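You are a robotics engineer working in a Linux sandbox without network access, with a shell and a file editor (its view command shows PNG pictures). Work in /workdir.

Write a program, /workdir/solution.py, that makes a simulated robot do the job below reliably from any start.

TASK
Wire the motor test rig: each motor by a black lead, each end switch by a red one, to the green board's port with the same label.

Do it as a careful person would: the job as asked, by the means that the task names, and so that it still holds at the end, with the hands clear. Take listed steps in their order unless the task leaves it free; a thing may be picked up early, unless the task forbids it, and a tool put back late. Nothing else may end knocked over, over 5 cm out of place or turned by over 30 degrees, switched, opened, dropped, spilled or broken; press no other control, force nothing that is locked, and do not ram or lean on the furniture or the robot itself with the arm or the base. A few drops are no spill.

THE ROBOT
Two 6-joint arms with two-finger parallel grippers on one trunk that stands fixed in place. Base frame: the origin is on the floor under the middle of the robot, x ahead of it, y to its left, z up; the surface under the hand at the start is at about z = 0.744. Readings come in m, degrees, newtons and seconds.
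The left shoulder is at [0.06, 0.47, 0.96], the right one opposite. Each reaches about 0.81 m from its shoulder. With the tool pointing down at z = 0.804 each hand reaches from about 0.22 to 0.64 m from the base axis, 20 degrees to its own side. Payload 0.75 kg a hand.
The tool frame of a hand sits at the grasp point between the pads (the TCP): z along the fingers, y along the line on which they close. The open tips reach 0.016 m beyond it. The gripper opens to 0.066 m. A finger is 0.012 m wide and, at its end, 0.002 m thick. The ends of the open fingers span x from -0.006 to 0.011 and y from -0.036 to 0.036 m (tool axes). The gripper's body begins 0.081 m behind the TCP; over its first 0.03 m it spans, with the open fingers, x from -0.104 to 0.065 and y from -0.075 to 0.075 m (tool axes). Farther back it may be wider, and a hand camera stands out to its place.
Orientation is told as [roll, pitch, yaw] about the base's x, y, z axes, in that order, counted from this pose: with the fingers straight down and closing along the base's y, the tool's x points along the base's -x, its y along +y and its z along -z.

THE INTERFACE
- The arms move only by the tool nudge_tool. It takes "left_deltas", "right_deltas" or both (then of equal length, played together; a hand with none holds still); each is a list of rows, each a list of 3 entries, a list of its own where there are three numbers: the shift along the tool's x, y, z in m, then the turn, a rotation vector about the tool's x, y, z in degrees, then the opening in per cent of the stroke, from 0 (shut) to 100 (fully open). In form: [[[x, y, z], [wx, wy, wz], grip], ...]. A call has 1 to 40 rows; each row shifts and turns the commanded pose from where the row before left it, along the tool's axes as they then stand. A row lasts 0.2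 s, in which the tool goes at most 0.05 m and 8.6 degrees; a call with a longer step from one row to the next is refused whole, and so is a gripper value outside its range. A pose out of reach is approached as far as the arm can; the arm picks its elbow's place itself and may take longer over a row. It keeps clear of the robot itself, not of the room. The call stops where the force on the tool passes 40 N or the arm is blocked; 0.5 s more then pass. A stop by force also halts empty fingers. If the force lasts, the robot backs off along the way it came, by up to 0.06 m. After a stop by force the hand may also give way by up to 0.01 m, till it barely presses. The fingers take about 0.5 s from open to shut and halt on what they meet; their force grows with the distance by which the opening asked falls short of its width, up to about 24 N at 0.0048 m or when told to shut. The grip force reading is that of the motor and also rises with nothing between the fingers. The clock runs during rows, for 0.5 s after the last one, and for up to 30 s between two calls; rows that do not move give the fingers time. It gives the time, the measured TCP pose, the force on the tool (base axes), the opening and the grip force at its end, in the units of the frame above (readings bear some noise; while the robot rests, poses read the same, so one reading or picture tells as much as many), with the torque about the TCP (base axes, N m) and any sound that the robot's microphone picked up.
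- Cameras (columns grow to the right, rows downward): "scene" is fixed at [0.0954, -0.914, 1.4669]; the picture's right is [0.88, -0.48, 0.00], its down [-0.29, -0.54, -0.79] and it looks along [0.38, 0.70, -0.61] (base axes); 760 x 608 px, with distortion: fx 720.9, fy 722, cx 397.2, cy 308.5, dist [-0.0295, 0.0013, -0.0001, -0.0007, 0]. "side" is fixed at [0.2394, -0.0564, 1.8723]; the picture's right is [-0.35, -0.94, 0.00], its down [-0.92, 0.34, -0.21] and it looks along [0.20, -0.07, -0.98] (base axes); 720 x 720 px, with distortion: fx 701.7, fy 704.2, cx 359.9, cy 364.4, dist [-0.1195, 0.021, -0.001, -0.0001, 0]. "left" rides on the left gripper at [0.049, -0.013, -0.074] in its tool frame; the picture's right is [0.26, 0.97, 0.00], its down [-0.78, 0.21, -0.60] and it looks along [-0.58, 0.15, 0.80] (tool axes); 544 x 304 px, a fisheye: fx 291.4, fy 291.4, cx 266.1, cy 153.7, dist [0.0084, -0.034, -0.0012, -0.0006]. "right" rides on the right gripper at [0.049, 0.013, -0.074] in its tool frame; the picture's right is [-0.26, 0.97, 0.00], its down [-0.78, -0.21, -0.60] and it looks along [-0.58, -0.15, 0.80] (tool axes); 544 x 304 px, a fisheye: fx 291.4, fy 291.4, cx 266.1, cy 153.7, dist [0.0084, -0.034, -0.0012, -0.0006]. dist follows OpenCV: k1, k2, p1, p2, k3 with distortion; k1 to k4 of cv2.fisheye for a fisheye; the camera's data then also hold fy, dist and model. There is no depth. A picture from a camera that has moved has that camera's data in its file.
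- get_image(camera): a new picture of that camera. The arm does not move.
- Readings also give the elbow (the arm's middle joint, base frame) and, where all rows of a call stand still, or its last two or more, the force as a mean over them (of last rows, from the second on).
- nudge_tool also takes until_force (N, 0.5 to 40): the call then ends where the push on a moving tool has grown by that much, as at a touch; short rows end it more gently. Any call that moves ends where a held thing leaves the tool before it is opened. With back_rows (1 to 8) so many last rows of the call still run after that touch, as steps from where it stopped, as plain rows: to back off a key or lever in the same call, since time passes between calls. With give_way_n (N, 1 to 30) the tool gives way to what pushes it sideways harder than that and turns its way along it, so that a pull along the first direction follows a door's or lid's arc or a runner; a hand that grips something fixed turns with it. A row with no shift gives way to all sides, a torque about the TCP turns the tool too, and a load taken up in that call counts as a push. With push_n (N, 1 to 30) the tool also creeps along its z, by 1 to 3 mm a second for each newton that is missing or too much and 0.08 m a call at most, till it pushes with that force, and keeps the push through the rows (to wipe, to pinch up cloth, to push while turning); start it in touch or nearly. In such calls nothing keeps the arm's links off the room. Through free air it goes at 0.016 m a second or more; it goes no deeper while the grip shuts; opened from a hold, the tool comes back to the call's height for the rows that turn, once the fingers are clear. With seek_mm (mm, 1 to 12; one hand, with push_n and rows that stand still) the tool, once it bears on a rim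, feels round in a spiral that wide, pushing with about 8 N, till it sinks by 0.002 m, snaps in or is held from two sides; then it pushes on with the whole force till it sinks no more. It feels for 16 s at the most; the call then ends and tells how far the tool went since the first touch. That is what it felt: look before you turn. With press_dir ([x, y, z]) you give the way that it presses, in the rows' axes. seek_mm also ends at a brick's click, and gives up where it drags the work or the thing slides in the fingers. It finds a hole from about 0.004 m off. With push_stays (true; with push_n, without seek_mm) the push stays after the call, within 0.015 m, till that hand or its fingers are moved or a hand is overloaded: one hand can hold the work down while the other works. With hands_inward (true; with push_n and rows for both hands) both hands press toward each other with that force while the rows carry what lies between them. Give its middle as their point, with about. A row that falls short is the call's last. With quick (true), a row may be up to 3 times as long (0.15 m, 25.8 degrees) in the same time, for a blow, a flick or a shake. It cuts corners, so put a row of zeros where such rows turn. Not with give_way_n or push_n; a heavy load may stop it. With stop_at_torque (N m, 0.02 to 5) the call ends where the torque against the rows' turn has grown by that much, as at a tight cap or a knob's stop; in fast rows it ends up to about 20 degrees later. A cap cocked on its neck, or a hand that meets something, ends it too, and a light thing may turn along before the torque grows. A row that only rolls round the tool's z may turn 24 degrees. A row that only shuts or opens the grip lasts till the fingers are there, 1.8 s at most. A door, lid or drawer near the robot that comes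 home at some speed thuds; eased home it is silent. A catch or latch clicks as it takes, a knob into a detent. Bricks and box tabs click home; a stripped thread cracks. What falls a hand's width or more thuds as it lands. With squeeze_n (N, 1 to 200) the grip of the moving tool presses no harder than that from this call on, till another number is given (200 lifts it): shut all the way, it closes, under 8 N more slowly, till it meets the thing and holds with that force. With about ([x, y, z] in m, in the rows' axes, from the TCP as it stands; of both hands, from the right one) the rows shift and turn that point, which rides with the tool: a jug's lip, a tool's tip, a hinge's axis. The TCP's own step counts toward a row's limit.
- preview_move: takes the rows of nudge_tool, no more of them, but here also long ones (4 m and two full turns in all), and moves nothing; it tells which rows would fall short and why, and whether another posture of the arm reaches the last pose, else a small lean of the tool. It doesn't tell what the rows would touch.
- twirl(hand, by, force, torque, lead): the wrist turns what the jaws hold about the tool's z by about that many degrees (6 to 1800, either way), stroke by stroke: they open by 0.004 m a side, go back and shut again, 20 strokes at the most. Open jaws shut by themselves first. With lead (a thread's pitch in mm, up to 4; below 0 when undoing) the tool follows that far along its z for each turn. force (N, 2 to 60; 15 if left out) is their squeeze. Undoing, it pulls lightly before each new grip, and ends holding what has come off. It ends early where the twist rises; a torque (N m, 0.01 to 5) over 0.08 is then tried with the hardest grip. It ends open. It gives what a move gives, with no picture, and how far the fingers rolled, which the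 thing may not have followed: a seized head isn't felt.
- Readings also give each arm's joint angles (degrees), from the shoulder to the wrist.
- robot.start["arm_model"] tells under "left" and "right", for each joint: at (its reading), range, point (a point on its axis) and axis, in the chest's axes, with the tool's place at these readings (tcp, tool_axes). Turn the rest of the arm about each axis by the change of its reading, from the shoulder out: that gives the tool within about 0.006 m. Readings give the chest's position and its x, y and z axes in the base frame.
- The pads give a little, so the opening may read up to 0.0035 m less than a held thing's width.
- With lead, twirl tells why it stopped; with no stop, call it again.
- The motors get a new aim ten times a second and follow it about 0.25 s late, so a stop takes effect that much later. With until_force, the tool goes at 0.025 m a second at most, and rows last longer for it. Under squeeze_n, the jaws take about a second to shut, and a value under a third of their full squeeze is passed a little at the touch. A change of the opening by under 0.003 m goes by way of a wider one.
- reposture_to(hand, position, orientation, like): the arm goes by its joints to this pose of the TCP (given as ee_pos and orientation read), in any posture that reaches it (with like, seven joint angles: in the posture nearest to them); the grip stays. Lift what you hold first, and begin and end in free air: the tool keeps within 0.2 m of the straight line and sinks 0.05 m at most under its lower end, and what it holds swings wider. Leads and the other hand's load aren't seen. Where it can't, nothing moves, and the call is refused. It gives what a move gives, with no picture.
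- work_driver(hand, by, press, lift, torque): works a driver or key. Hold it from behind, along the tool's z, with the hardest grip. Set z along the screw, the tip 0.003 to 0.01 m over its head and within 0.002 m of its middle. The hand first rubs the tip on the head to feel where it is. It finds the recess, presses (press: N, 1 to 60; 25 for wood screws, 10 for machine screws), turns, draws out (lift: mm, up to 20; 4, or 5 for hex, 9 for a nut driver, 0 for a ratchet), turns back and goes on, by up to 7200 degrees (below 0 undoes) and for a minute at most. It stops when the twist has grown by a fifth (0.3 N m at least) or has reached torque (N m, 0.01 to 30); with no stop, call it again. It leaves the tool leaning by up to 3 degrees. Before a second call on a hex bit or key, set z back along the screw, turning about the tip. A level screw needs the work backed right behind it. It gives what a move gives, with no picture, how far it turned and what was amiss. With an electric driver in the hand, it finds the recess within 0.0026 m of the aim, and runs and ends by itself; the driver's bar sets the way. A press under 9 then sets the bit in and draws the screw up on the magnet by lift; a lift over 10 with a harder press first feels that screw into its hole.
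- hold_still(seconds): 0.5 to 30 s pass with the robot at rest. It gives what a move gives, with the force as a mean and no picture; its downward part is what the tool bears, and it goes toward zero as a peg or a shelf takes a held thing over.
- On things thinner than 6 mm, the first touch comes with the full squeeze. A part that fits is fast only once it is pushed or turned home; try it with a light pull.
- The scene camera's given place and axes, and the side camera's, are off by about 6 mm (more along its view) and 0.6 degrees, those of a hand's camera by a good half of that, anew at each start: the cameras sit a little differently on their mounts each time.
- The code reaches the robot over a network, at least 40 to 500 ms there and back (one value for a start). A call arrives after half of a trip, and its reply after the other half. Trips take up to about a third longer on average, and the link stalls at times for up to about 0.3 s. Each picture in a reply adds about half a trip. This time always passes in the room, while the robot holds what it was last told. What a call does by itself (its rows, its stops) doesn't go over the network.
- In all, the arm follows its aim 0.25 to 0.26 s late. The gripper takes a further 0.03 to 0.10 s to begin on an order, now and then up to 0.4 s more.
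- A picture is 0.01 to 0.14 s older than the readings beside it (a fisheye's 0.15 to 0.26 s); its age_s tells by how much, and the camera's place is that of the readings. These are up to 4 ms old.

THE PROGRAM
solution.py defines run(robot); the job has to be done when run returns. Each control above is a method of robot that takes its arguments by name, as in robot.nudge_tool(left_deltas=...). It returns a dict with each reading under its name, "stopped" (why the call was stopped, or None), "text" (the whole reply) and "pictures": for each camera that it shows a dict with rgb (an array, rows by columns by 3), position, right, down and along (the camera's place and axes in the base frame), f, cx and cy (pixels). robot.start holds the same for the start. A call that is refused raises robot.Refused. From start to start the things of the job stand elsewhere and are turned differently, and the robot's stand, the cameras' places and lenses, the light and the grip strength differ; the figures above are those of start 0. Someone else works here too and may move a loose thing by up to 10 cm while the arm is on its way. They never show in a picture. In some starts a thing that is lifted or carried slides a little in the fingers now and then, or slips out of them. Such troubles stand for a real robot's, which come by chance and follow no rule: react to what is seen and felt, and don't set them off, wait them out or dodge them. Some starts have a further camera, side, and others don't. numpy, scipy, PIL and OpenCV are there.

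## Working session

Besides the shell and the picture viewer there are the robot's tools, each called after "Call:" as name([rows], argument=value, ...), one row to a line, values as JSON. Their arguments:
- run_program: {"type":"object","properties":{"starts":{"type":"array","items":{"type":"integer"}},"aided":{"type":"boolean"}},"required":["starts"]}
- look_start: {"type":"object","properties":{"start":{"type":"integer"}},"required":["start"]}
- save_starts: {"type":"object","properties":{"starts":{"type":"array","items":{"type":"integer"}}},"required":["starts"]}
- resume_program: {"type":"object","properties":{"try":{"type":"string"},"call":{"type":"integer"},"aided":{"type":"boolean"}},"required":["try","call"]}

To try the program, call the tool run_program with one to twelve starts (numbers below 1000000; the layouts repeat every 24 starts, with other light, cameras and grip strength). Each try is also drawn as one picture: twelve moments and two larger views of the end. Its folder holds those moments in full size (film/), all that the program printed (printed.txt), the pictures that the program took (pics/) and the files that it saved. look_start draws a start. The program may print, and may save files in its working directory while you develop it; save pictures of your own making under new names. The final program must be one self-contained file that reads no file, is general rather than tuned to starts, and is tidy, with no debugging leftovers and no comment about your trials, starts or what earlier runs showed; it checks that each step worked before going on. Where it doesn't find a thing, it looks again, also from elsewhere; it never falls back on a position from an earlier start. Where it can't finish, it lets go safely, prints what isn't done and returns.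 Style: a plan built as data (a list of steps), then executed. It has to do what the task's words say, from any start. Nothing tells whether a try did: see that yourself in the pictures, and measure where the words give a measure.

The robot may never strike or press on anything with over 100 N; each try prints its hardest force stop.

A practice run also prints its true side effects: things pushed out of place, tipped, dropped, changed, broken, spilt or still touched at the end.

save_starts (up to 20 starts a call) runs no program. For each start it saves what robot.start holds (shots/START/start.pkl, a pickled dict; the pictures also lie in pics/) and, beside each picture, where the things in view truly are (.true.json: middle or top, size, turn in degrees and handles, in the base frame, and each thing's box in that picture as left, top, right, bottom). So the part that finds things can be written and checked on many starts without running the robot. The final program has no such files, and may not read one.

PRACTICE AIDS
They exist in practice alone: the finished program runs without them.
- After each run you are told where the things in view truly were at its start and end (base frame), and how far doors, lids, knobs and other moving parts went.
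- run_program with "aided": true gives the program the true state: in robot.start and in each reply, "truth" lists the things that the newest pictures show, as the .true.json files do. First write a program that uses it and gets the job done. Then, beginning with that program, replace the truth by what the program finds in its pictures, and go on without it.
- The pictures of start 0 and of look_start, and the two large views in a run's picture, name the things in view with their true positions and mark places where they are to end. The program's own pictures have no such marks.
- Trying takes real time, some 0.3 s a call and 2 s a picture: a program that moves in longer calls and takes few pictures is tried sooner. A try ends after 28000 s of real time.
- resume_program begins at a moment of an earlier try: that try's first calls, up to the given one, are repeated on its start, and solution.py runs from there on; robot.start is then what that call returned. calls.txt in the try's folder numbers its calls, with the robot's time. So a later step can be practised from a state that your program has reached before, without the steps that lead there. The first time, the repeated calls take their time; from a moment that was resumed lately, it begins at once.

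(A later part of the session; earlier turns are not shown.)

```bash
cd /workdir && cp -r parts old/parts_ctx10 && wc -l parts/*.py && cat parts/p1_base.py parts/p3_arm.py
```

```text
   203 parts/p1_base.py
   179 parts/p2_models.py
   264 parts/p3_arm.py
    68 parts/p4_find.py
   270 parts/p5_leads.py
   180 parts/p6_room.py
   703 parts/p7_job.py
  1867 total
import collections
import contextlib
import functools
import itertools
import math

import cv2
import numpy as np
from scipy.spatial import cKDTree
from scipy.spatial.transform import Rotation

UP = np.array([0.0, 0.0, 1.0])
TABLE_Z = 0.74

def unit(v):
    v = np.asarray(v, float)
    return v / (np.sqrt((v * v).sum(-1, keepdims=True)) + 1e-12)

def cross(a, b):
    a, b = np.asarray(a, float), np.asarray(b, float)
    return a[..., [1, 2, 0]] * b[..., [2, 0, 1]] - a[..., [2, 0, 1]] * b[..., [1, 2, 0]]

def turn(vector):
    return Rotation.from_rotvec(vector).as_matrix()

def about(axis, degrees):
    c, s = math.cos(math.radians(degrees)), math.sin(math.radians(degrees))
    R, i, j = np.eye(3), (axis + 1) % 3, (axis + 2) % 3
    R[i, i], R[i, j], R[j, i], R[j, j] = c, -s, s, c
    return R

def rotvec(R):
    return Rotation.from_matrix(R).as_rotvec()

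def wrapped(degrees):
    return (degrees + 180) % 360 - 180

def bearing(v):
    return math.degrees(math.atan2(v[1], v[0]))

def angle(a, b):
    return float(np.degrees(np.arccos(np.clip(unit(a) @ unit(b), -1, 1))))

def cheapest(options):
    return min(options, key=lambda option: option[0])

class Pose:
    """A rigid frame: rotation R and origin p."""
    def __init__(self, R=np.eye(3), p=(0, 0, 0)):
        self.R, self.p = np.array(R, float), np.array(p, float)
    def __matmul__(self, other):
        return Pose(self.R @ other.R, self(other.p))
    def __call__(self, points):
        return np.asarray(points) @ self.R.T + self.p
    @property
    def inv(self):
        return Pose(self.R.T, -self.p @ self.R)
    def shifted(self, shift):
        return Pose(self.R, self.p + shift)
    def turned(self, R, centre):
        return Pose(R @ self.R, R @ (self.p - centre) + centre)

DOWN = np.diag([-1.0, 1.0, -1.0])
def tool(yaw=0.0, lean=0.0):
    """Tool axes; lean > 0 lowers the hand camera's side."""
    return about(2, yaw) @ about(1, -lean) @ DOWN

# ---------------------------------------------------------------- pictures
class View:
    def __init__(self, picture):
        self.rgb = picture["rgb"]
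        self.img = cv2.GaussianBlur(self.rgb.astype(np.float32), (0, 0), 0.7)
        u, _, v = np.linalg.svd(np.column_stack([picture["right"], picture["down"], picture["along"]]))
        self.pose = Pose(u @ v, picture["position"])
        self.f = np.array([picture["f"], picture.get("fy", picture["f"])])
        self.c = np.array([picture["cx"], picture["cy"]])
        self.k = np.r_[picture.get("dist", []), np.zeros(5)]
        self.fisheye = picture.get("model") == "fisheye"
        self.size = np.array(self.rgb.shape[1::-1])
        self.rim = np.pad(np.zeros(self.size[::-1] - 6, np.float32), 3, constant_values=1)
        if self.fisheye:
            rows, columns = np.indices(self.rim.shape)
            self.rim[np.hypot(columns - self.c[0], rows - self.c[1]) > 1.02 * self.f[0]] = 1
        self.blocked = self.rim

    def project(self, points):
        q, k = (np.asarray(points) - self.pose.p) @ self.pose.R, self.k
        r = np.hypot(q[..., 0], q[..., 1]) + 1e-12
        t = np.arctan2(r, q[..., 2])
        if self.fisheye:
            s = np.minimum(t, 1.15) ** 2
            xy = q[..., :2] * (t * (1 + s * (k[0] + s * (k[1] + s * (k[2] + s * k[3])))) / r)[..., None]
        else:
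            xy = q[..., :2] * (np.tan(np.minimum(t, 1.0)) / r)[..., None]
            a, b = xy[..., 0], xy[..., 1]
            s = a * a + b * b
            xy = xy * (1 + s * (k[0] + s * (k[1] + s * k[4])))[..., None] + np.stack(
                [2 * k[2] * a * b + k[3] * (s + 2 * a * a), k[2] * (s + 2 * b * b) + 2 * k[3] * a * b], -1)
        return xy * self.f + self.c

    def rays(self, uv):
        xy, k = (np.asarray(uv, float) - self.c) / self.f, self.k
        seen = np.linalg.norm(xy, axis=-1) + 1e-12
        t = seen
        for _ in range(10):
            s = t * t
            t = seen / (1 + s * (k[0] + s * (k[1] + (s * (k[2] + s * k[3]) if self.fisheye else 0))))
        t = t if self.fisheye else np.arctan(t)
        return np.concatenate([xy * (np.sin(t) / seen)[..., None], np.cos(t)[..., None]], -1) @ self.pose.R.T

    def on_plane(self, uv, z):
        d = self.rays(uv)
        return self.pose.p + d * ((z - self.pose.p[2]) / np.minimum(d[..., 2], -1e-3))[..., None]

    def sample(self, uv, image=None):
        image = self.img if image is None else image
        m = np.asarray(uv, np.float32)
        out = cv2.remap(image, m.reshape(m.shape[0], -1, 2), None, cv2.INTER_LINEAR, borderMode=cv2.BORDER_REPLICATE)
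        return out.reshape(m.shape[:-1] + image.shape[2:])

    def shows(self, uv):
        return self.sample(uv, self.blocked) < 0.01


def across(view, points, tangents, outward):
    """The pixels of edge points and their outward normals in the picture."""
    u = view.project(points)
    t = view.project(points + 1e-4 * tangents) - u
    n = unit(np.stack([-t[:, 1], t[:, 0]], 1))
    return u, n * np.where(np.sum(n * (view.project(points + 1e-4 * outward) - u), 1) < 0, -1, 1)[:, None]


def find_edges(view, points, tangents, outward, colours, reach):
    """Seeks each model edge across its direction; gives pixel, normal, offset, shown and found."""
    u, n = across(view, points, tangents, outward)
    s = np.arange(-reach - 1.5, reach + 1.51, 0.5)
    profile = view.sample(u[:, None] + s[None, :, None] * n[:, None])
    step, s = profile[:, :-2] - profile[:, 2:], s[1:-1]
    g = np.where(colours.any(1)[:, None], np.einsum("nsc,nc->ns", step, colours), np.linalg.norm(step, axis=2))
    peak = (g[:, 1:-1] >= g[:, :-2]) & (g[:, 1:-1] > g[:, 2:]) & (g[:, 1:-1] > 4)
    score = np.where(peak, np.maximum(g[:, 1:-1], 0) ** 0.4 * np.exp(-0.5 * (s[1:-1] / reach) ** 2), 0)
    i, j = np.arange(len(u)), score.argmax(1) + 1
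    a, b, c = g[i, j - 1], g[i, j], g[i, j + 1]
    offset = s[j] + 0.25 * (a - c) / np.minimum(a - 2 * b + c, -1e-6)
    shown = view.shows(u)
    found = shown & peak.any(1)
    return u, n, np.where(found, offset, 0), shown, found


def spread(metres, degrees, axes=np.eye(3)):
    """The covariance of a pose: shifts along and turns about the given axes."""
    both = np.kron(np.eye(2), axes)
    return both @ np.diag(np.r_[np.ones(3) * metres, np.ones(3) * np.radians(degrees)] ** 2) @ both.T


class Fit:
    """A model's pose fitted to the edges in some pictures, with a prior about the first guess."""
    def __init__(self, views, model, pose, covariance, reaches, centre=None, moved=np.zeros(6)):
        centre, prior = pose.p if centre is None else centre, np.linalg.inv(covariance)
        pose, centre = pose.turned(turn(moved[3:]), centre).shifted(moved[:3]), centre + moved[:3]
        for reach in reaches:
            u, J, offset, shown, found = map(np.concatenate, zip(*[self.measure(view, model, pose, centre, reach) for view in views]))
            step = np.zeros(6)
            for scale in reach * np.array([1, 0.7, 0.5, 0.4, 0.4]):
                w = found / (1 + ((offset - J @ step) / scale) ** 2) ** 2 / max(reach / 2, 1) ** 2
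                H = J.T @ (J * w[:, None]) + prior
                step = np.linalg.solve(H, J.T @ (w * offset) - prior @ moved)
            pose = pose.turned(turn(step[3:]), centre).shifted(step[:3])
            centre, moved = centre + step[:3], moved + step
        self.model, self.pose, self.moved, self.u, self.shown = model, pose, moved, u, shown
        self.good = found & (np.abs(offset - J @ step) < 0.8)
        self.count = int(self.good.sum())
        self.share = self.count / max(shown.sum(), 1)
        self.covariance = np.linalg.inv(H)
        self.strain = float(moved @ prior @ moved)
        self.score = float(np.mean([edge_scores(view, model, pose, np.zeros((1, 3))) for view in views]))

    @staticmethod
    def measure(view, model, pose, centre, reach):
        E = model(pose.inv(view.pose.p))
        P = pose(E[:, :3])
        u, n, offset, shown, found = find_edges(view, P, E[:, 3:6] @ pose.R.T, E[:, 6:9] @ pose.R.T, E[:, 9:12], reach)
        G = np.stack([np.sum((view.project(P + 1e-5 * e) - u) * n, 1) / 1e-5 for e in np.eye(3)], 1)
        return u, np.hstack([G, cross(P - centre, G)]), offset, shown, found


def edge_scores(view, model, pose, shifts):
    """How well the model's edges show in the picture, for each shift of its pose (0 to 1)."""
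    E = model(pose.inv(view.pose.p))
    P = pose(E[:, :3])
    _, n = across(view, P, E[:, 3:6] @ pose.R.T, E[:, 6:9] @ pose.R.T)
    u = view.project(P + shifts[:, None])
    step = view.sample(u - 1.2 * n) - view.sample(u + 1.2 * n)
    g = np.where(E[:, 9:12].any(1), np.einsum("snc,nc->sn", step, E[:, 9:12]), np.linalg.norm(step, axis=2))
    return np.where(view.shows(u), np.maximum(g, 0) / (np.abs(g) + 18), 0.3).mean(1)


def edge(a, b, outward, colour, count, inset=0.05):
    a, b = np.asarray(a, float), np.asarray(b, float)
    E, s = np.empty((count, 12)), inset + (1 - 2 * inset) * (np.arange(count) + 0.5) / count
    E[:, :3], E[:, 3:6], E[:, 6:9], E[:, 9:] = a + s[:, None] * (b - a), unit(b - a), outward, colour
    return E

# ---------------------------------------------------------------- arms
SIDES = ("left", "right")
SHOULDERS = {"left": np.array([0.06, 0.47, 0.96]), "right": np.array([0.06, -0.47, 0.96])}
UPPER, FORE, HAND, LONGEST = 0.3059, 0.3, 0.2, 0.592
FLANGE = np.array([[0, 0, 1.0], [0, 1, 0], [-1, 0, 0]])
PINCH = np.array([0.004, 0.0, 0.016])
STROKE = 0.066

def joints_of(side, pose):
    w = pose.p - HAND * pose.R[:, 2] - SHOULDERS[side]
    d, azimuth = np.linalg.norm(w), np.degrees(np.arctan2(w[1], w[0]))
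    rise = np.degrees(np.arcsin(w[2] / d))
    upper = rise + np.degrees(np.arccos(np.clip((UPPER ** 2 + d * d - FORE ** 2) / (2 * UPPER * d), -1, 1)))
    fore = rise - np.degrees(np.arccos(np.clip((FORE ** 2 + d * d - UPPER ** 2) / (2 * FORE * d), -1, 1)))
    M = (about(2, azimuth) @ about(1, -fore)).T @ pose.R @ FLANGE.T
    wrist = np.degrees([np.arctan2(M[1, 0], -M[2, 0]), np.arccos(np.clip(M[0, 0], -1, 1)), np.arctan2(M[0, 1], M[0, 2])])
    return np.r_[azimuth, -upper, upper - fore, wrist]

def pose_of(side, q):
    A = about(2, q[0]) @ about(1, q[1])
    B = A @ about(1, q[2])
    R = B @ about(0, q[3]) @ about(1, q[4]) @ about(0, q[5]) @ FLANGE
    return Pose(R, SHOULDERS[side] + UPPER * A[:, 0] + FORE * B[:, 0] + HAND * R[:, 2])

def stretch(side, pose):
    return float(np.linalg.norm(pose.p - HAND * pose.R[:, 2] - SHOULDERS[side]))

def yaw_of(side, pose):
    """The hand's yaw, counted along the way that the wrist's range lets it turn from 0."""
    q = joints_of(side, pose)
    rough = q[0] - q[5] - q[3] * math.cos(math.radians(q[4]))
    return rough + wrapped(math.degrees(math.atan2(-pose.R[0, 1], pose.R[1, 1])) - rough)

def lags(q):
    """By how much the joints trail their aims after turning forwards and backwards; it grows with the weight they bear."""
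    upper, fore = UPPER * math.cos(math.radians(q[1])), FORE * math.cos(math.radians(q[1] + q[2]))
    hand = (about(1, q[1] + q[2]) @ about(0, q[3]) @ about(1, q[4]))[0, 0]
    levers = np.array([0, upper + 0.7 * fore + 0.05 * hand, fore + 0.08 * hand, 0, 0, 0])
    sag, friction = levers * [0, -2.9, -1.9, 0, 0, 0], levers * [0, 1.48, 1.15, 0, 0, 0] + [0.27, 0.14, 0.14, 0.15, 0.12, 0.2]
    return np.array([sag + friction, sag - friction])

def rolled(side, pose, roll):
    """The pose, turned about the fingers till the wrist's last joint stands at this angle."""
    return Pose(pose.R @ about(2, wrapped(roll - joints_of(side, pose)[5])), pose.p)

def drawn_in(side, aim):
    """The aim, moved towards the shoulder where the arm would have to stretch too far."""
    wrist = aim.p - HAND * aim.R[:, 2] - SHOULDERS[side]
    return aim.shifted(-unit(wrist) * max(np.linalg.norm(wrist) - LONGEST, 0))

@functools.lru_cache(64)
def arm_errors(side, *e):
    base = Pose().turned(about(0, e[6]) @ about(1, e[7]), SHOULDERS[side]).shifted(e[8:11])
    return base, np.array(e[:6]), Pose().turned(turn(np.radians(e[11:])), PINCH)

def finger_edges(opening):
    y, dark = opening / 2, -unit([1, 1, 1])
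    one = np.vstack([edge((-0.0006, y, 0.016), (-0.0188, y + 0.005, -0.034), (0, -1, 0), dark, 25, 0.02),
                     edge((-0.0006, y, 0.016), (0.0089, y, 0.016), (0, -1, 0), dark, 8),
                     edge((0.0089, y + 0.0033, 0.016), (0.0169, y + 0.0204, -0.024), (0.7, 0.7, 0), dark, 25, 0.02)])
    return np.vstack([one, one * ([1, -1, 1] * 3 + [1, 1, 1])])

FINGER_PARTS = [np.array(part) / 1000 for part in (
    [(-0.6, 0, 16), (8.9, 0, 16), (8.9, 3.3, 16), (-0.6, 3.3, 16), (-24, 6.5, -48), (22, 6.5, -48), (22, 30, -48), (-24, 30, -48)],
    [(x, y, z) for x, z in ((22, -40), (29, -46), (30, -56), (10, -62)) for y in (5, 33)],
    [(x, y, z) for x in (-30, 20) for y in (7, 45) for z in (-55, -62)])]


class Calibration:
    """A Kalman filter over the rig's place and the errors of both arms, fed by pictures of the rig.

    Each arm has six joint offsets, a tilt and a shift of its base, and a turn of its hand."""
    ARM = np.r_[0.7, 0.8, 0.8, 2.2, 2.2, 2.5, 0.7, 0.7, 0.002, 0.002, 0.002, 0.3, 0.3, 0.3]
    SLOTS = {"left": slice(3, 17), "right": slice(17, 31)}

    def __init__(self, x, y, yaw):
        self.scale = np.r_[0.012, 0.012, 1.0, self.ARM, self.ARM]
        self.x, self.P = np.r_[x, y, yaw, np.zeros(28)], np.diag(self.scale ** 2)

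    def rig(self, x=None):
        x = self.x if x is None else x
        return Pose(about(2, x[2]), (x[0], x[1], TABLE_Z))

    def true(self, side, read, x=None):
        base, offsets, hand = arm_errors(side, *(self.x if x is None else x)[self.SLOTS[side]])
        return base @ pose_of(side, joints_of(side, read) + offsets) @ hand

    def joints(self, side, true):
        base, offsets, hand = arm_errors(side, *self.x[self.SLOTS[side]])
        return joints_of(side, base.inv @ true @ hand.inv) - offsets

    def reaches(self, side, pose, twist=75):
        """Whether the arm takes this pose with elbow and wrist bent and the forearm twisted by no more than so much."""
        if not 0.15 < stretch(side, pose) < 0.603:
            return False
        q = self.joints(side, pose)
        return q[2] > 27 and abs(q[3]) < twist and 11 < q[4] < 120 and abs(q[5]) < 166

    def observe(self, side, read, view, learn=True):
        """Fits the rig in a hand's picture; gives the fit, or None where the rig isn't made out."""
        rig, centre, J = self.rig(), view.tool(PINCH), np.zeros((6, len(self.x)))
        for i in np.r_[0:3, self.SLOTS[side]]:
            x = self.x + 0.01 * self.scale[i] * np.eye(len(self.x))[i]
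            change = view.tool @ self.true(side, read, x).inv @ self.rig(x) @ rig.inv
            J[:, i] = np.r_[change(centre) - centre, rotvec(change.R)] / (0.01 * self.scale[i])
        S = J @ self.P @ J.T + spread(0.0008, 0.25)
        unsure = np.sqrt(np.trace(S[:3, :3])) > 0.005
        guesses = [np.zeros(6)] + (list(np.random.default_rng(0).normal(size=(12, 6)) @ np.linalg.cholesky(S).T) if unsure else [])
        best = None
        for guess in guesses:
            fit = Fit([view], rig_model, rig, S, (20, 14, 10, 8, 5, 3, 2, 2) if unsure else (8, 6, 4, 3, 2, 2), centre, guess)
            best = fit if best is None or fit.count > best.count else best
            if best.share > 0.85:
                break
        if best.share < 0.55 or best.count < (150 if unsure else 25) or best.strain > 60:
            return None
        if learn:
            gain = self.P @ J.T @ np.linalg.inv(S)
            self.x, self.P = self.x + gain @ best.moved, self.P - gain @ (S - best.covariance) @ gain.T
        return best


class Arm:
    """One arm with its camera. Poses are true ones; only aim and read are in the motors' terms."""
    def __init__(self, robot, side, calibration):
        self.robot, self.side, self.calibration, self.heard = robot, side, calibration, ""
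        self.note(robot.start)
        self.aim, self.adrift, self.hindrance, self.grip, self.slack = self.read, True, None, 100.0, np.zeros((2, 6))
        s = 1 if side == "right" else -1
        u, _, v = np.linalg.svd(np.array([[-0.2553 * s, -0.777, -0.5755], [0.9669, -0.205 * s, -0.152 * s], [0, -0.595, 0.8036]]))
        self.told_mount = self.mount = Pose(u @ v, (0.049, 0.013 * s, -0.074))

    def note(self, reply):
        self.reply, self.heard = reply, self.heard + str(reply.get("heard") or "")
        R = Rotation.from_euler("xyz", reply[self.side + "_orientation"], degrees=True).as_matrix() @ DOWN
        self.read = Pose(R, reply[self.side + "_ee_pos"])
        self.opening, self.force = reply[self.side + "_opening"], np.array(reply[self.side + "_wrist_force"])

    @property
    def pose(self):
        return self.calibration.true(self.side, self.read)

    @property
    def goal(self):
        return self.calibration.true(self.side, self.aim)

    def look(self, learn=True):
        """A picture, placed by the rig where that shows."""
        view = View(self.robot.get_image(camera=self.side)["pictures"][self.side])
        self.read = view.pose @ self.told_mount.inv
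        view.pose, view.fingers = self.mount, np.zeros(view.blocked.shape, np.uint8)
        for s in (1, -1):
            for part in FINGER_PARTS:
                P = (part + [0, self.opening / 2, 0]) * [1, s, 1]
                P = np.vstack([(P[:, None] * k + P * (1 - k)).reshape(-1, 3) for k in (0.25, 0.5)])
                cv2.fillConvexPoly(view.fingers, cv2.convexHull(np.round(view.project(P)).astype(np.int32)), 1)
        view.blocked = np.maximum(view.rim, cv2.dilate(view.fingers, np.ones((5, 5))))
        view.tool = self.pose
        view.pose = view.tool @ self.mount
        view.rig = self.calibration.observe(self.side, self.read, view, learn)
        if view.rig:
            view.tool = self.calibration.rig() @ view.rig.pose.inv @ view.tool
            view.pose = view.tool @ self.mount
        return view

    def find_mount(self, picture):
        """Finds the camera's place on the hand from the open fingers."""
        view, edges = View(picture), finger_edges(self.opening)
        view.pose = self.told_mount
        fit = Fit([view], lambda eye: edges, Pose(), spread(0.003, 0.25), (20, 20, 14, 10, 8, 5, 3, 2, 2), view.pose.p)
        if fit.share > 0.75:
            self.mount = fit.pose.inv @ view.pose
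        return fit

    def send(self, aims, **options):
        """Plays one row for each aim; tells whether the arm has followed them."""
        for i in range(0, len(aims), 40):
            poses = [self.aim] + aims[i:i + 40]
            steps = [a.inv @ b for a, b in zip(poses, poses[1:])]
            rows = [[s.p.round(7).tolist(), np.degrees(rotvec(s.R)).round(5).tolist(), self.grip] for s in steps]
            self.note(self.robot.nudge_tool(**{self.side + "_deltas": rows}, **options))
            short = "out of reach" in self.reply["text"] or np.linalg.norm(poses[-1].p - self.read.p) > 0.07
            self.aim, self.hindrance = poses[-1], self.reply["stopped"] or short and "the arm falls short"
            if self.hindrance or "push_n" in options:
                self.aim, self.adrift = self.read, True
                return not self.hindrance
        return True

    def aim_for(self, q):
        return pose_of(self.side, q + lags(q).mean(0))

    def anchor(self):
        """After a push or a stop the motors' aim is unknown: sets it anew, in free air."""
        for _ in range(4):
            if not self.adrift:
                return
            aim = drawn_in(self.side, self.aim_for(joints_of(self.side, self.read)))
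            try:
                self.note(self.robot.reposture_to(
                    hand=self.side, position=aim.p.tolist(), like=self.reply[self.side + "_joint angles"],
                    orientation=Rotation.from_matrix(aim.R @ DOWN).as_euler("xyz", degrees=True).tolist()))
                self.aim, self.adrift = aim, False
            except self.robot.Refused:
                self.shift(0.02 * UP + 0.01 * unit(SHOULDERS[self.side] - self.read.p))

    def between(self, a, b, count):
        """Poses from a to b along a straight line, the wrist rolling within its range."""
        shares = np.arange(1, count + 1) / count
        poses = [Pose(a.R @ turn(s * rotvec(a.R.T @ b.R)), a.p + s * (b.p - a.p)) for s in shares]
        first, last = joints_of(self.side, a)[5], joints_of(self.side, b)[5]
        if abs(last - first) > 60:
            swing = unit(cross(a.R[:, 2], b.R[:, 2])) * np.radians(angle(a.R[:, 2], b.R[:, 2]))
            for i, s in enumerate(shares):
                poses[i] = rolled(self.side, Pose(turn(s * swing) @ a.R, poses[i].p), first + s * (last - first))
        return poses

    def path(self, aims, step, sweep, rest=0):
        """The rows' aims from the first of these through the others, none longer or turning farther than so much."""
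        path = aims[:1]
        for aim in aims[1:]:
            aim = drawn_in(self.side, aim)
            count = max(1, int(np.ceil(np.linalg.norm(aim.p - path[-1].p) / step)))
            while True:
                poses = [drawn_in(self.side, pose) for pose in self.between(path[-1], aim, count)]
                steps = [a.inv @ b for a, b in zip(path[-1:] + poses, poses)]
                excess = max(max(np.degrees(np.linalg.norm(rotvec(s.R))) / sweep, np.linalg.norm(s.p) / 0.048) for s in steps)
                if excess <= 1 or count > 120:
                    break
                count = max(count + 1, int(count * excess))
            path += poses
        return path[1:] + path[-1:] * rest

    def drive(self, aims, step=0.04, sweep=8.0, rest=0, gap=None, **options):
        if gap is not None:
            self.grip = float(np.clip(100 * gap / STROKE, 0, 100))
        return self.send(self.path([self.aim] + aims, step, sweep, rest), **options)

    def go(self, *goals, **options):
        return self.drive([self.aim_for(self.calibration.joints(self.side, goal)) for goal in goals], **options)

    def shift(self, *shifts, **options):
        """Moves the aim by these steps in the base's axes."""
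        return self.drive([self.aim.shifted(s) for s in np.cumsum(shifts, 0)], **options)

    def settle(self, goal, within=0.0015, tries=4, point=PINCH, step=0.012):
        """Brings the hand to the goal, aiming each joint past it by its friction."""
        want = self.calibration.joints(self.side, goal)
        for _ in range(tries):
            now, slack = joints_of(self.side, self.read), lags(want) + self.slack
            way = np.where(np.abs(want - now) > 0.09, np.sign(want - now), 0)
            lead = np.where(way == 0, slack.mean(0), np.where(way > 0, *slack))
            aim = np.where(way == 0, now, want) + lead
            taut = self.path([self.aim, pose_of(self.side, now + lead)], 0.02, 6)
            if not self.send(taut + self.path([taut[-1], pose_of(self.side, aim)], step, 4, rest=1)):
                return False
            reached = joints_of(self.side, self.read)
            stuck = (reached - now) * way < 0.05
            for row, sign in enumerate((1, -1)):
                self.slack[row] += (way == sign) * np.where(stuck, 0.15 * sign, 0.4 * (aim - reached - slack[row]))
            self.slack = np.clip(self.slack, -0.45, 0.45)
            if np.all(np.abs(self.pose(point) - goal(point)) < within):
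                break
        self.slack *= 0.7
        return True
```

```bash
cd /workdir && sed -n 1,360p parts/p7_job.py
```

```text
# ---------------------------------------------------------------- the job
FLATTEST = 56  # degrees off upright from which a held plug can still be set upright against an edge
REACH = {wide: length - 0.065 for wide, length in Survey.LENGTH.items()}  # of a half-wired lead over the table
SPAN = {wide: length + 0.036 for wide, length in Survey.LENGTH.items()}  # from a held plug to the tip of the other
DRAG = 0.03  # how far a lead is pulled along as it is laid, so that its last plug comes into line
NO_LOAD = np.zeros((0, 3))


class Trouble(Exception):
    """Something didn't work as it should; the job looks again and has another go."""


def swing_of(held):
    """The angle between the fingers and a plug with this pose in the tool's frame."""
    return math.degrees(math.atan2(held.R[0, 2], held.R[2, 2]))


def held_at(swing, depth=0.016):
    return Pose(about(1, swing), PINCH + about(1, swing) @ [0, 0, depth])


def swung(held, swing):
    return held.turned(about(1, swing - swing_of(held)), PINCH - [0, 0, 0.004])


class Dock:
    """How a hand brings a plug to a port. Places are counted from the port's mouth, with x pointing away from the hand.

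    The hand leans away from the lead, so that this can't loop round it: over the near side, or along the rig
    for a plug that is held on its edge. It comes down through a high and a low point, on the near side of any wiring."""
    def __init__(self, calibration, room, port, yaw, roofed):
        self.calibration, self.room, self.back = calibration, room, BACKS[port]
        self.mouth = Pose(about(2, yaw), PORTS[port])
        self.high, self.low = np.array([(-0.04, 0, 0.1), (-0.04, 0, 0.035)] if roofed else [(-0.015, 0, 0.05), (-0.015, 0, 0.03)]) @ self.mouth.R

    @property
    def frame(self):
        return self.calibration.rig() @ self.mouth

    def hand_at(self, tip, lean, held):
        """The hand's pose that brings the tip of a plug which is held like this to a place."""
        return self.frame @ Pose(tool(0, lean - swing_of(held)), tip) @ Pose(p=[0, 0, -NOSE]) @ held.inv

    def leans(self, side, held, spare=0.0):
        """The leans, rising, through which this arm can bring such a plug to the port; it is plugged in at the last."""
        def takes(tip, lean, held):
            pose = self.hand_at(tip, lean, held)
            return self.room.reaches(side, pose, 125) and stretch(side, pose) < 0.603 - spare and self.room.fits(pose)

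        def serves(lean):
            stops = [(self.back + (0.008, 0, -0.006), held), (-NOSE * UP, swung(held, lean))]
            return lean < max(swing_of(held) + 1, 11) and all(takes(tip, lean, how) for tip, how in stops)

        leans = [lean for lean in range(10, 39, 2) if all(takes(tip, lean, held) for tip in (self.high, self.low))]
        leans = [lean for i, lean in enumerate(leans) if lean == leans[0] + 2 * i]
        last = next(filter(serves, leans[::-1]), 0)
        return [lean for lean in leans if lean <= last]


class Hold:
    """A plug in a hand: how it was taken, its pose in the tool's frame, and which way to topple it off its edge."""
    def __init__(self, arm, plug, twist, topple):
        self.arm, self.plug, self.taken, self.heading = arm, plug, arm.pose, bearing(plug.pose.R[:, 2]) + twist
        held, self.topple = arm.pose.inv @ plug.pose, topple
        self.pose = Pose(about(1, swing_of(held)), held.p * [1, 0, 1])

    def layings(self, spot, heading):
        """The hand's poses that lay the plug down flat at a spot, cheapest first; on its edge, it is made to topple."""
        swing, options = swing_of(self.pose), []
        rolls = {52 * self.topple: 0, -52 * self.topple: 1.5} if self.plug.shape.on_edge else {0: 0, 15: 0.7, -15: 0.7}
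        for roll, pitch in itertools.product(rolls, (0, 15, -15)):
            R = about(2, heading) @ about(0, roll) @ tool(180 * (swing > 0), swing - math.copysign(90, swing) + pitch)
            pose = Pose(R, spot - R @ PINCH)
            lowest = pose(np.vstack([self.load, finger_points(0.028)]))[:, 2].min()
            drop = max(lowest + 0.015 - pose(HAND_POINTS)[:, 2].min(), 0)
            if drop < 0.012:
                options.append((rolls[roll] + abs(pitch) / 20 + drop / 0.004, pose.shifted((TABLE_Z + 0.0015 + drop - lowest) * UP)))
        return sorted(options, key=lambda option: option[0])

    def twist(self, pose, heading):
        """By how much the other plug, hanging from this pose, is turned from landing flat along the heading."""
        nose, wide = (pose.R @ self.pose.R)[:, [2, 0 if self.plug.shape.on_edge else 1]].T
        return wrapped(2 * (bearing(wide - wide[2] / (1.001 + nose[2]) * (nose + UP)) - heading - 90)) / 2

    @property
    def load(self):
        return self.pose(self.plug.shape.points)

    @property
    def tip(self):
        return self.pose([0, 0, NOSE])


class Job:
    def __init__(self, robot):
        self.robot, self.calibration = robot, Calibration(0, 0, 0)
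        self.arms = {side: Arm(robot, side, self.calibration) for side in SIDES}
        self.parked = dict.fromkeys(SIDES, False)
        self.wall, self.room, self.hold = 0.3, None, None
        self.links, self.partner, self.wanted, self.filled = [], {}, [], set()
        self.bystanders, self.shunned, self.laid, self.tally, self.goes_left = [], [], [], collections.Counter(), 60

    @property
    def rig(self):
        return self.calibration.rig()

    @property
    def arches(self):
        return [link for link in self.links if self.filled.issuperset(link)]

    def towards(self, port):
        """Which way along the rig a port lies from its partner: 1 or -1."""
        return np.sign(PORTS[port, 1] - PORTS[self.partner[port], 1])

    # ---- moving about
    def travel(self, arm, goal, gap=None):
        for other in self.arms.values():
            if other is not arm and not self.parked[other.side]:
                self.park(other)
        self.parked[arm.side] = False
        self.move(arm, goal, gap)

    def move(self, arm, goal, gap=None):
        arm.anchor()
        load = self.hold.load if self.hold and self.hold.arm is arm else NO_LOAD
        if not arm.go(*self.room.way(arm, goal, load), gap=gap, rest=1):
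            raise Trouble(arm.hindrance)

    def park(self, arm):
        self.move(arm, Pose(tool(), SHOULDERS[arm.side] * [0, 1.1, 0] + [0.28, 0, 1.05]), gap=STROKE)
        self.parked[arm.side] = True

    def station(self, side, x, y, z):
        """A pose at or behind this place of the rig's frame from which the hand's camera looks ahead and down."""
        poses = (self.rig @ Pose(tool(0, min(130 * back - 10, 0)), [x - back, y, z]) for back in np.arange(0, 0.2, 0.01))
        return next((pose for pose in poses if self.room.reaches(side, pose)), None)

    def pictures(self, ys, x=0.0, z=0.24):
        """Pictures from above these places along the rig, each by the nearer arm."""
        views = []
        for side in sorted(SIDES, key=lambda side: self.parked[side]):
            sign, arm = np.sign(SHOULDERS[side][1]), self.arms[side]
            for y in sorted(ys, key=lambda y: sign * y):
                pose = self.station(side, x, y, z)
                if pose and sign * self.rig([0, y, 0])[1] >= 0:
                    self.travel(arm, pose, gap=STROKE)
                    views.append(arm.look())
        return views

    def look_closely(self, point):
        options = [(cost + 2 * self.parked[side], arm, pose) for side, arm in self.arms.items()
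                   for cost, pose in self.room.viewpoints(arm, point, 0.12)]
        if options:
            _, arm, pose = cheapest(options)
            self.travel(arm, pose, gap=STROKE)
            return arm.look()

    # ---- getting to know the place
    def find_rig(self):
        pictures = self.robot.start["pictures"]
        for arm in self.arms.values():
            arm.find_mount(pictures[arm.side])
        x, y, yaw, score = locate_rig([View(picture) for picture in pictures.values()])
        self.calibration.x[:3] = x, y, yaw
        self.room = Room(self.calibration, self.wall)
        for arm in self.arms.values():
            self.park(arm)

    def calibrate(self, side):
        arm, sign, seen = self.arms[side], np.sign(SHOULDERS[side][1]), 0
        for yaw, lean, x, z in ((0, 0, -0.04, 0.24), (70, -15, 0, 0.18), (-70, -15, 0, 0.18), (0, 0, -0.06, 0.2), (-40, 0, -0.04, 0.26), (40, 0, -0.04, 0.16)):
            poses = (self.rig @ Pose(tool(sign * yaw, lean), [x, sign * y, z]) for y in np.arange(0.1, 0.5, 0.01))
            self.travel(arm, next(pose for pose in poses if sign * pose.p[1] > 0.05 and self.room.reaches(side, pose)), gap=STROKE)
            seen += arm.look().rig is not None
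            if seen == 3:
                return
        raise Trouble("the %s hand's camera doesn't make out the rig" % side)

    def read_labels(self):
        views = []
        for ys in ((-0.18, 0.18), (-0.27, -0.06, 0.06, 0.27)):
            views += self.pictures(ys, x=-0.06)
            self.links = match_labels(views, self.rig)
            if self.links:
                self.partner = {a: b for link in self.links for a, b in (link, link[::-1])}
                return
        raise Trouble("the labels aren't made out")

    def survey(self, port):
        """Looks over the table, from more places where plugs are missing, above all the one for this port."""
        views, tethers = [], {other: -self.towards(other) for other in self.filled if self.partner[other] not in self.filled}
        for count, x, z in ((8, 0.0, 0.24), (7, 0.06, 0.21), (5, -0.08, 0.24)):
            views += self.pictures((np.arange(count) - (count - 1) / 2) * 0.135, x, z)
            self.wall = find_wall(views[:8], self.rig)
            survey = Survey(views, self.rig, self.wall, self.filled)
            for wide in (False, True):
                survey.pair(wide, {other: way for other, way in tethers.items() if WIDE[other] == wide}, self.bystanders)
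            self.room = Room(self.calibration, self.wall, self.filled, self.arches, survey.plugs)
            if self.partner[port] in tethers:
                if survey.hanging_on(self.partner[port]):
                    break
            elif count < 8 or len(survey.plugs) + len(self.filled) >= len(PORTS):
                break
        return survey

    def freshness(self, plug):
        """Counts up for the leads that the hands have laid; 0 for any other."""
        return max((i + 1 for i, lane in enumerate(self.laid) if gaps_between(plug.lead, lane).mean() < 0.02), default=0)

    def overlap(self, survey, plug, other):
        """How surely the other lead lies on this one, from -1 to 1; 0 where they don't meet."""
        signs = [sign * (-0.7 if survey.covered(end) else 0.7) for sign, a, b in ((1, plug, other), (-1, other, plug)) for end in b.ends if end.meets(a.lead)]
        points, later = crossings(plug.lead, other.lead), np.sign(self.freshness(other) - self.freshness(plug))
        for point in points:
            view = next((view for spot, view in survey.close_views if np.linalg.norm(spot - point) < 0.02), None)
            view = view or self.look_closely(point) or survey.best_views(point)[0]
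            survey.close_views.append((point, view))
            signs.append((break_in(view, plug.lead, point) - break_in(view, other.lead, point)) / 0.25)
        return np.clip(np.nansum(signs) + later * bool(signs), -1, 1)

    def uppermost(self, survey, plug):
        """A plug of the uppermost of the leads that lie on this plug's lead; None where that lies free."""
        pile, top = [plug], None
        for _ in survey.leads():
            others = [other for other in survey.leads() if not any(other in lower.ends for lower in pile)]
            doubt, other = cheapest([(-0.1, None)] + [(-self.overlap(survey, pile[-1], other), other) for other in others])
            if other is None:
                break
            pile, top = pile + [other], other
        return top

    def check_ports(self):
        """Looks which ports have a plug in them."""
        for arm in self.arms.values():
            arm.heard = ""
        signs = {port: [] for port in self.filled}
        for ys in ((-0.25, -0.13, -0.04, 0.04, 0.13, 0.25), (-0.29, -0.2, -0.09, 0, 0.09, 0.2, 0.29)):
            for view in self.pictures(ys, x=-0.04, z=0.2):
                for port, seen in signs.items():
                    lightness = slot_lightness(view, self.rig, port)
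                    seen += [] if lightness is None else [lightness]
            if all(signs.values()):
                break
        self.filled = {port for port, seen in signs.items() if not seen or np.mean(seen) > 0.55}

    # ---- choosing
    def dock(self, port, on_edge=False):
        roofed = any(port not in link and self.filled.intersection(link) and spans(link, PORTS[port, 1], 0.03) for link in self.links)
        return Dock(self.calibration, self.room, port, -90 * self.towards(port) * on_edge, roofed)

    def pluggers(self, port):
        """The arms that can plug into the port, each with the widest swing that it may hold the plug at."""
        if port not in self.room.pluggers:
            leans = {side: self.dock(port).leans(side, held_at(70), spare=0.025) for side in SIDES}
            leans = {side: max(leans[side]) * (min(leans[side]) < 20) if leans[side] else 0 for side in SIDES}
            self.room.pluggers[port] = {side: lean + FLATTEST for side, lean in leans.items() if lean >= np.clip(max(leans.values()), 10, 28)}
        return self.room.pluggers[port]

    def unwinding_yaw(self, plug, port):
        """The yaw from which the hand brings the plug to the port without winding the lead round the fingers."""
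        chord = bearing(plug.middle - (plug.lead[-1] if plug.tether is None else self.rig(PORTS[plug.tether])))
        return chord + wrapped(bearing(plug.pose.R[:, 2]) - chord) - 180 * self.towards(port)

    def failures(self, plug):
        return sum(np.linalg.norm(plug.middle - spot) < 0.015 for spot in self.shunned)

    def straight_way(self, plug, port):
        """The cost, side and grasp for taking this plug straight to the port."""
        options = [self.room.best_grasp(side, plug, [grasp for grasp in STRAIGHT_GRASPS if grasp.swing <= swing], self.unwinding_yaw(plug, port))
                   for side, swing in self.pluggers(port).items() if not plug.shape.on_edge]
        cost, side, grasp = cheapest([(np.inf, None, None)] + options)
        return cost + 3 * self.failures(plug), side, grasp

    def moving_way(self, plug, port):
        """The cost, side and grasp for laying this plug elsewhere, better by an arm that can plug into the port."""
        options = (self.room.best_grasp(side, plug, MOVING_GRASPS) for side in SIDES)
        return cheapest((cost + 3 * self.failures(plug) + 2 * (side not in self.pluggers(port)), side, grasp) for cost, side, grasp in options)

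    def takes_straight(self, spot, heading, port):
        """Whether a plug that lay like this could be taken straight to the port."""
        R = lying(math.radians(heading))
        ghost = Plug(Pose(R, spot + 0.01 * R[:, 2]), SHAPES[WIDE[port], False])
        ghost.lead = [spot - 0.3 * R[:, 2]]
        poses = ((side, self.room.grasp_pose(side, ghost, grasp)) for side, swing in self.pluggers(port).items() for grasp in PLAIN_GRASPS if grasp.swing <= swing)
        return any(pose and abs(yaw_of(side, pose) - self.unwinding_yaw(ghost, port)) < 180 for side, pose in poses)

    def spot_cost(self, spot, heading, port):
        """How badly a plug that is laid about here serves the port."""
        ahead = lying(math.radians(heading))[:, 2]
        missed = np.mean([not self.takes_straight(spot + 0.015 * k * ahead, heading + 12 * k, port) for k in (-1, 0, 1)])
        return missed * (9 + 20 * min((np.linalg.norm(spot - SHOULDERS[side]) - 0.4 for side in self.pluggers(port)), default=0))

    def natural_port(self, plug):
        """The port at which a loose lead would best begin."""
        y = self.rig.inv(plug.lead)[:, 1].mean()
        links = [link for link in self.links if WIDE[link[0]] == plug.wide]
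        part, board = min(links, key=lambda link: abs(y - 0.9 * PORTS[link[0], 1]) + len(self.filled.intersection(link)))
        return part if plug.wide else board

    def detour(self, leads, links):
        """How far, along the rig, these leads lie from these pairs of ports when they are shared out best."""
        ys = [self.rig.inv(lead.lead)[:, 1].mean() for lead in leads]
        ys += [np.nan] * (len(links) - len(ys))
        return min(np.nansum([abs(y - 1.6 * PORTS[list(link), 1].mean()) for y, link in zip(order, links)]) for order in itertools.permutations(ys, len(links)))

    def tail_cost(self, port, head, tail):
        """How badly a lead's other end comes to lie once its head is in the port: slack, or on the wrong side."""
        gap = (self.rig.inv(tail) - PORTS[port])[:2]
        cost = max(REACH[WIDE[port]] - 0.04 - np.linalg.norm(gap), 0) / 0.015 + max(gap[1] * self.towards(port) + 0.06, 0) / 0.015
        return cost + 40 * (unit(head - tail)[1] * self.towards(port) < -0.3)

    def choose(self, survey, port):
        """The loose plug to take next, the port it is meant for, and the side and grasp to take it with.

        The best lead for the port is taken straight to it. Where it lies under another lead, or so that it
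        can't be taken so, the one or the other is first laid elsewhere; the last item is the lead to lay it clear of."""
        wide, link = WIDE[port], next(link for link in self.links if port in link)
        leads = [lead for lead in survey.leads() if lead.wide == wide]
        links = [other for other in self.links if WIDE[other[0]] == wide and not self.filled.intersection(other)]
        detours = [self.detour([other for other in leads if other is not lead], [other for other in links if other != link])
                   + self.detour([lead], [link]) + 0.3 * (lead.mate is None) for lead in leads]
        best = (np.inf,)
        for detour, lead in sorted(zip(detours, leads), key=lambda pair: pair[0]):
            cost = (detour - min(detours)) / 0.04
            top = (cost < best[0] or not wide) and self.uppermost(survey, lead)
            for plug in top.ends if top else ():
                goal = self.natural_port(plug)
                effort, side, grasp = self.moving_way(plug, goal)
                best = cheapest([best, (cost + (9 if wide else -50) + effort, plug, goal, side, grasp, lead)])
            cost += 40 * bool(top)
            for plug in lead.ends if cost < best[0] else ():
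                effort, side, grasp = self.straight_way(plug, port)
                best = cheapest([best, (cost + effort + self.tail_cost(port, plug.middle, plug.lead[-1]), plug, port, side, grasp, None)])
            cost += 9 + 3 * self.tally["laid", port]
            for plug in lead.ends if cost < best[0] else ():
                effort, side, grasp = self.moving_way(plug, port)
                best = cheapest([best, (cost + effort, plug, port, side, grasp, None)])
        if best[0] == np.inf:
            raise Trouble("no lead can be taken")
        return best[1:]

    def lanes(self, plug, port, spared):
        """Straight places for a loose lead, cheapest first: the cost, and the spots for its free end and for the held one."""
        span, xs = SPAN[plug.wide], np.arange(0.135, self.wall - 0.05, 0.022)
        lanes = np.array([[(a, y, 0), (b, y + way * math.sqrt(span ** 2 - (b - a) ** 2), 0)]
                          for a, b, y, way in itertools.product(xs, xs, np.arange(-0.57, 0.58, 0.03), (1, -1))])
        lanes = self.rig(lanes[np.abs(lanes[:, 1, 1]) < 0.58] + THICK / 2 * UP)
        points = lanes[:, :1] + np.linspace(0, 1.04, 40)[:, None] * np.diff(lanes, axis=1)
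        gaps_to = lambda line: cKDTree(line[:, :2]).query(points[..., :2])[0]
        costs = np.linalg.norm(lanes.mean(1) - np.vstack([plug.middle, plug.lead]).mean(0), axis=1) / 0.12
        for other in self.room.plugs:
            if other not in plug.ends:
                gaps = gaps_to(other.line)
                earlier = other.tether is not None or spared in other.ends or plug.wide > other.wide
                costs += np.clip(1.5 - gaps.min(1) / 0.02, 0, 1) * (40 if earlier else 2.5) / len(other.ends)
                costs += np.clip(2 - gaps[:, [0, 1, 2, 3, -5, -4, -3, -2, -1]].min(1) / 0.015, 0, 1) * 5 / len(other.ends)
                costs += 2 * (gaps_to(other.middle[None]).min(1) < 0.02)
        for lane in self.laid:
            costs += 3 * (gaps_to(lane).mean(1) < 0.02)
        costs += [self.tail_cost(port, *sorted(lane, key=lambda end: -self.towards(port) * end[1])) for lane in lanes]
```

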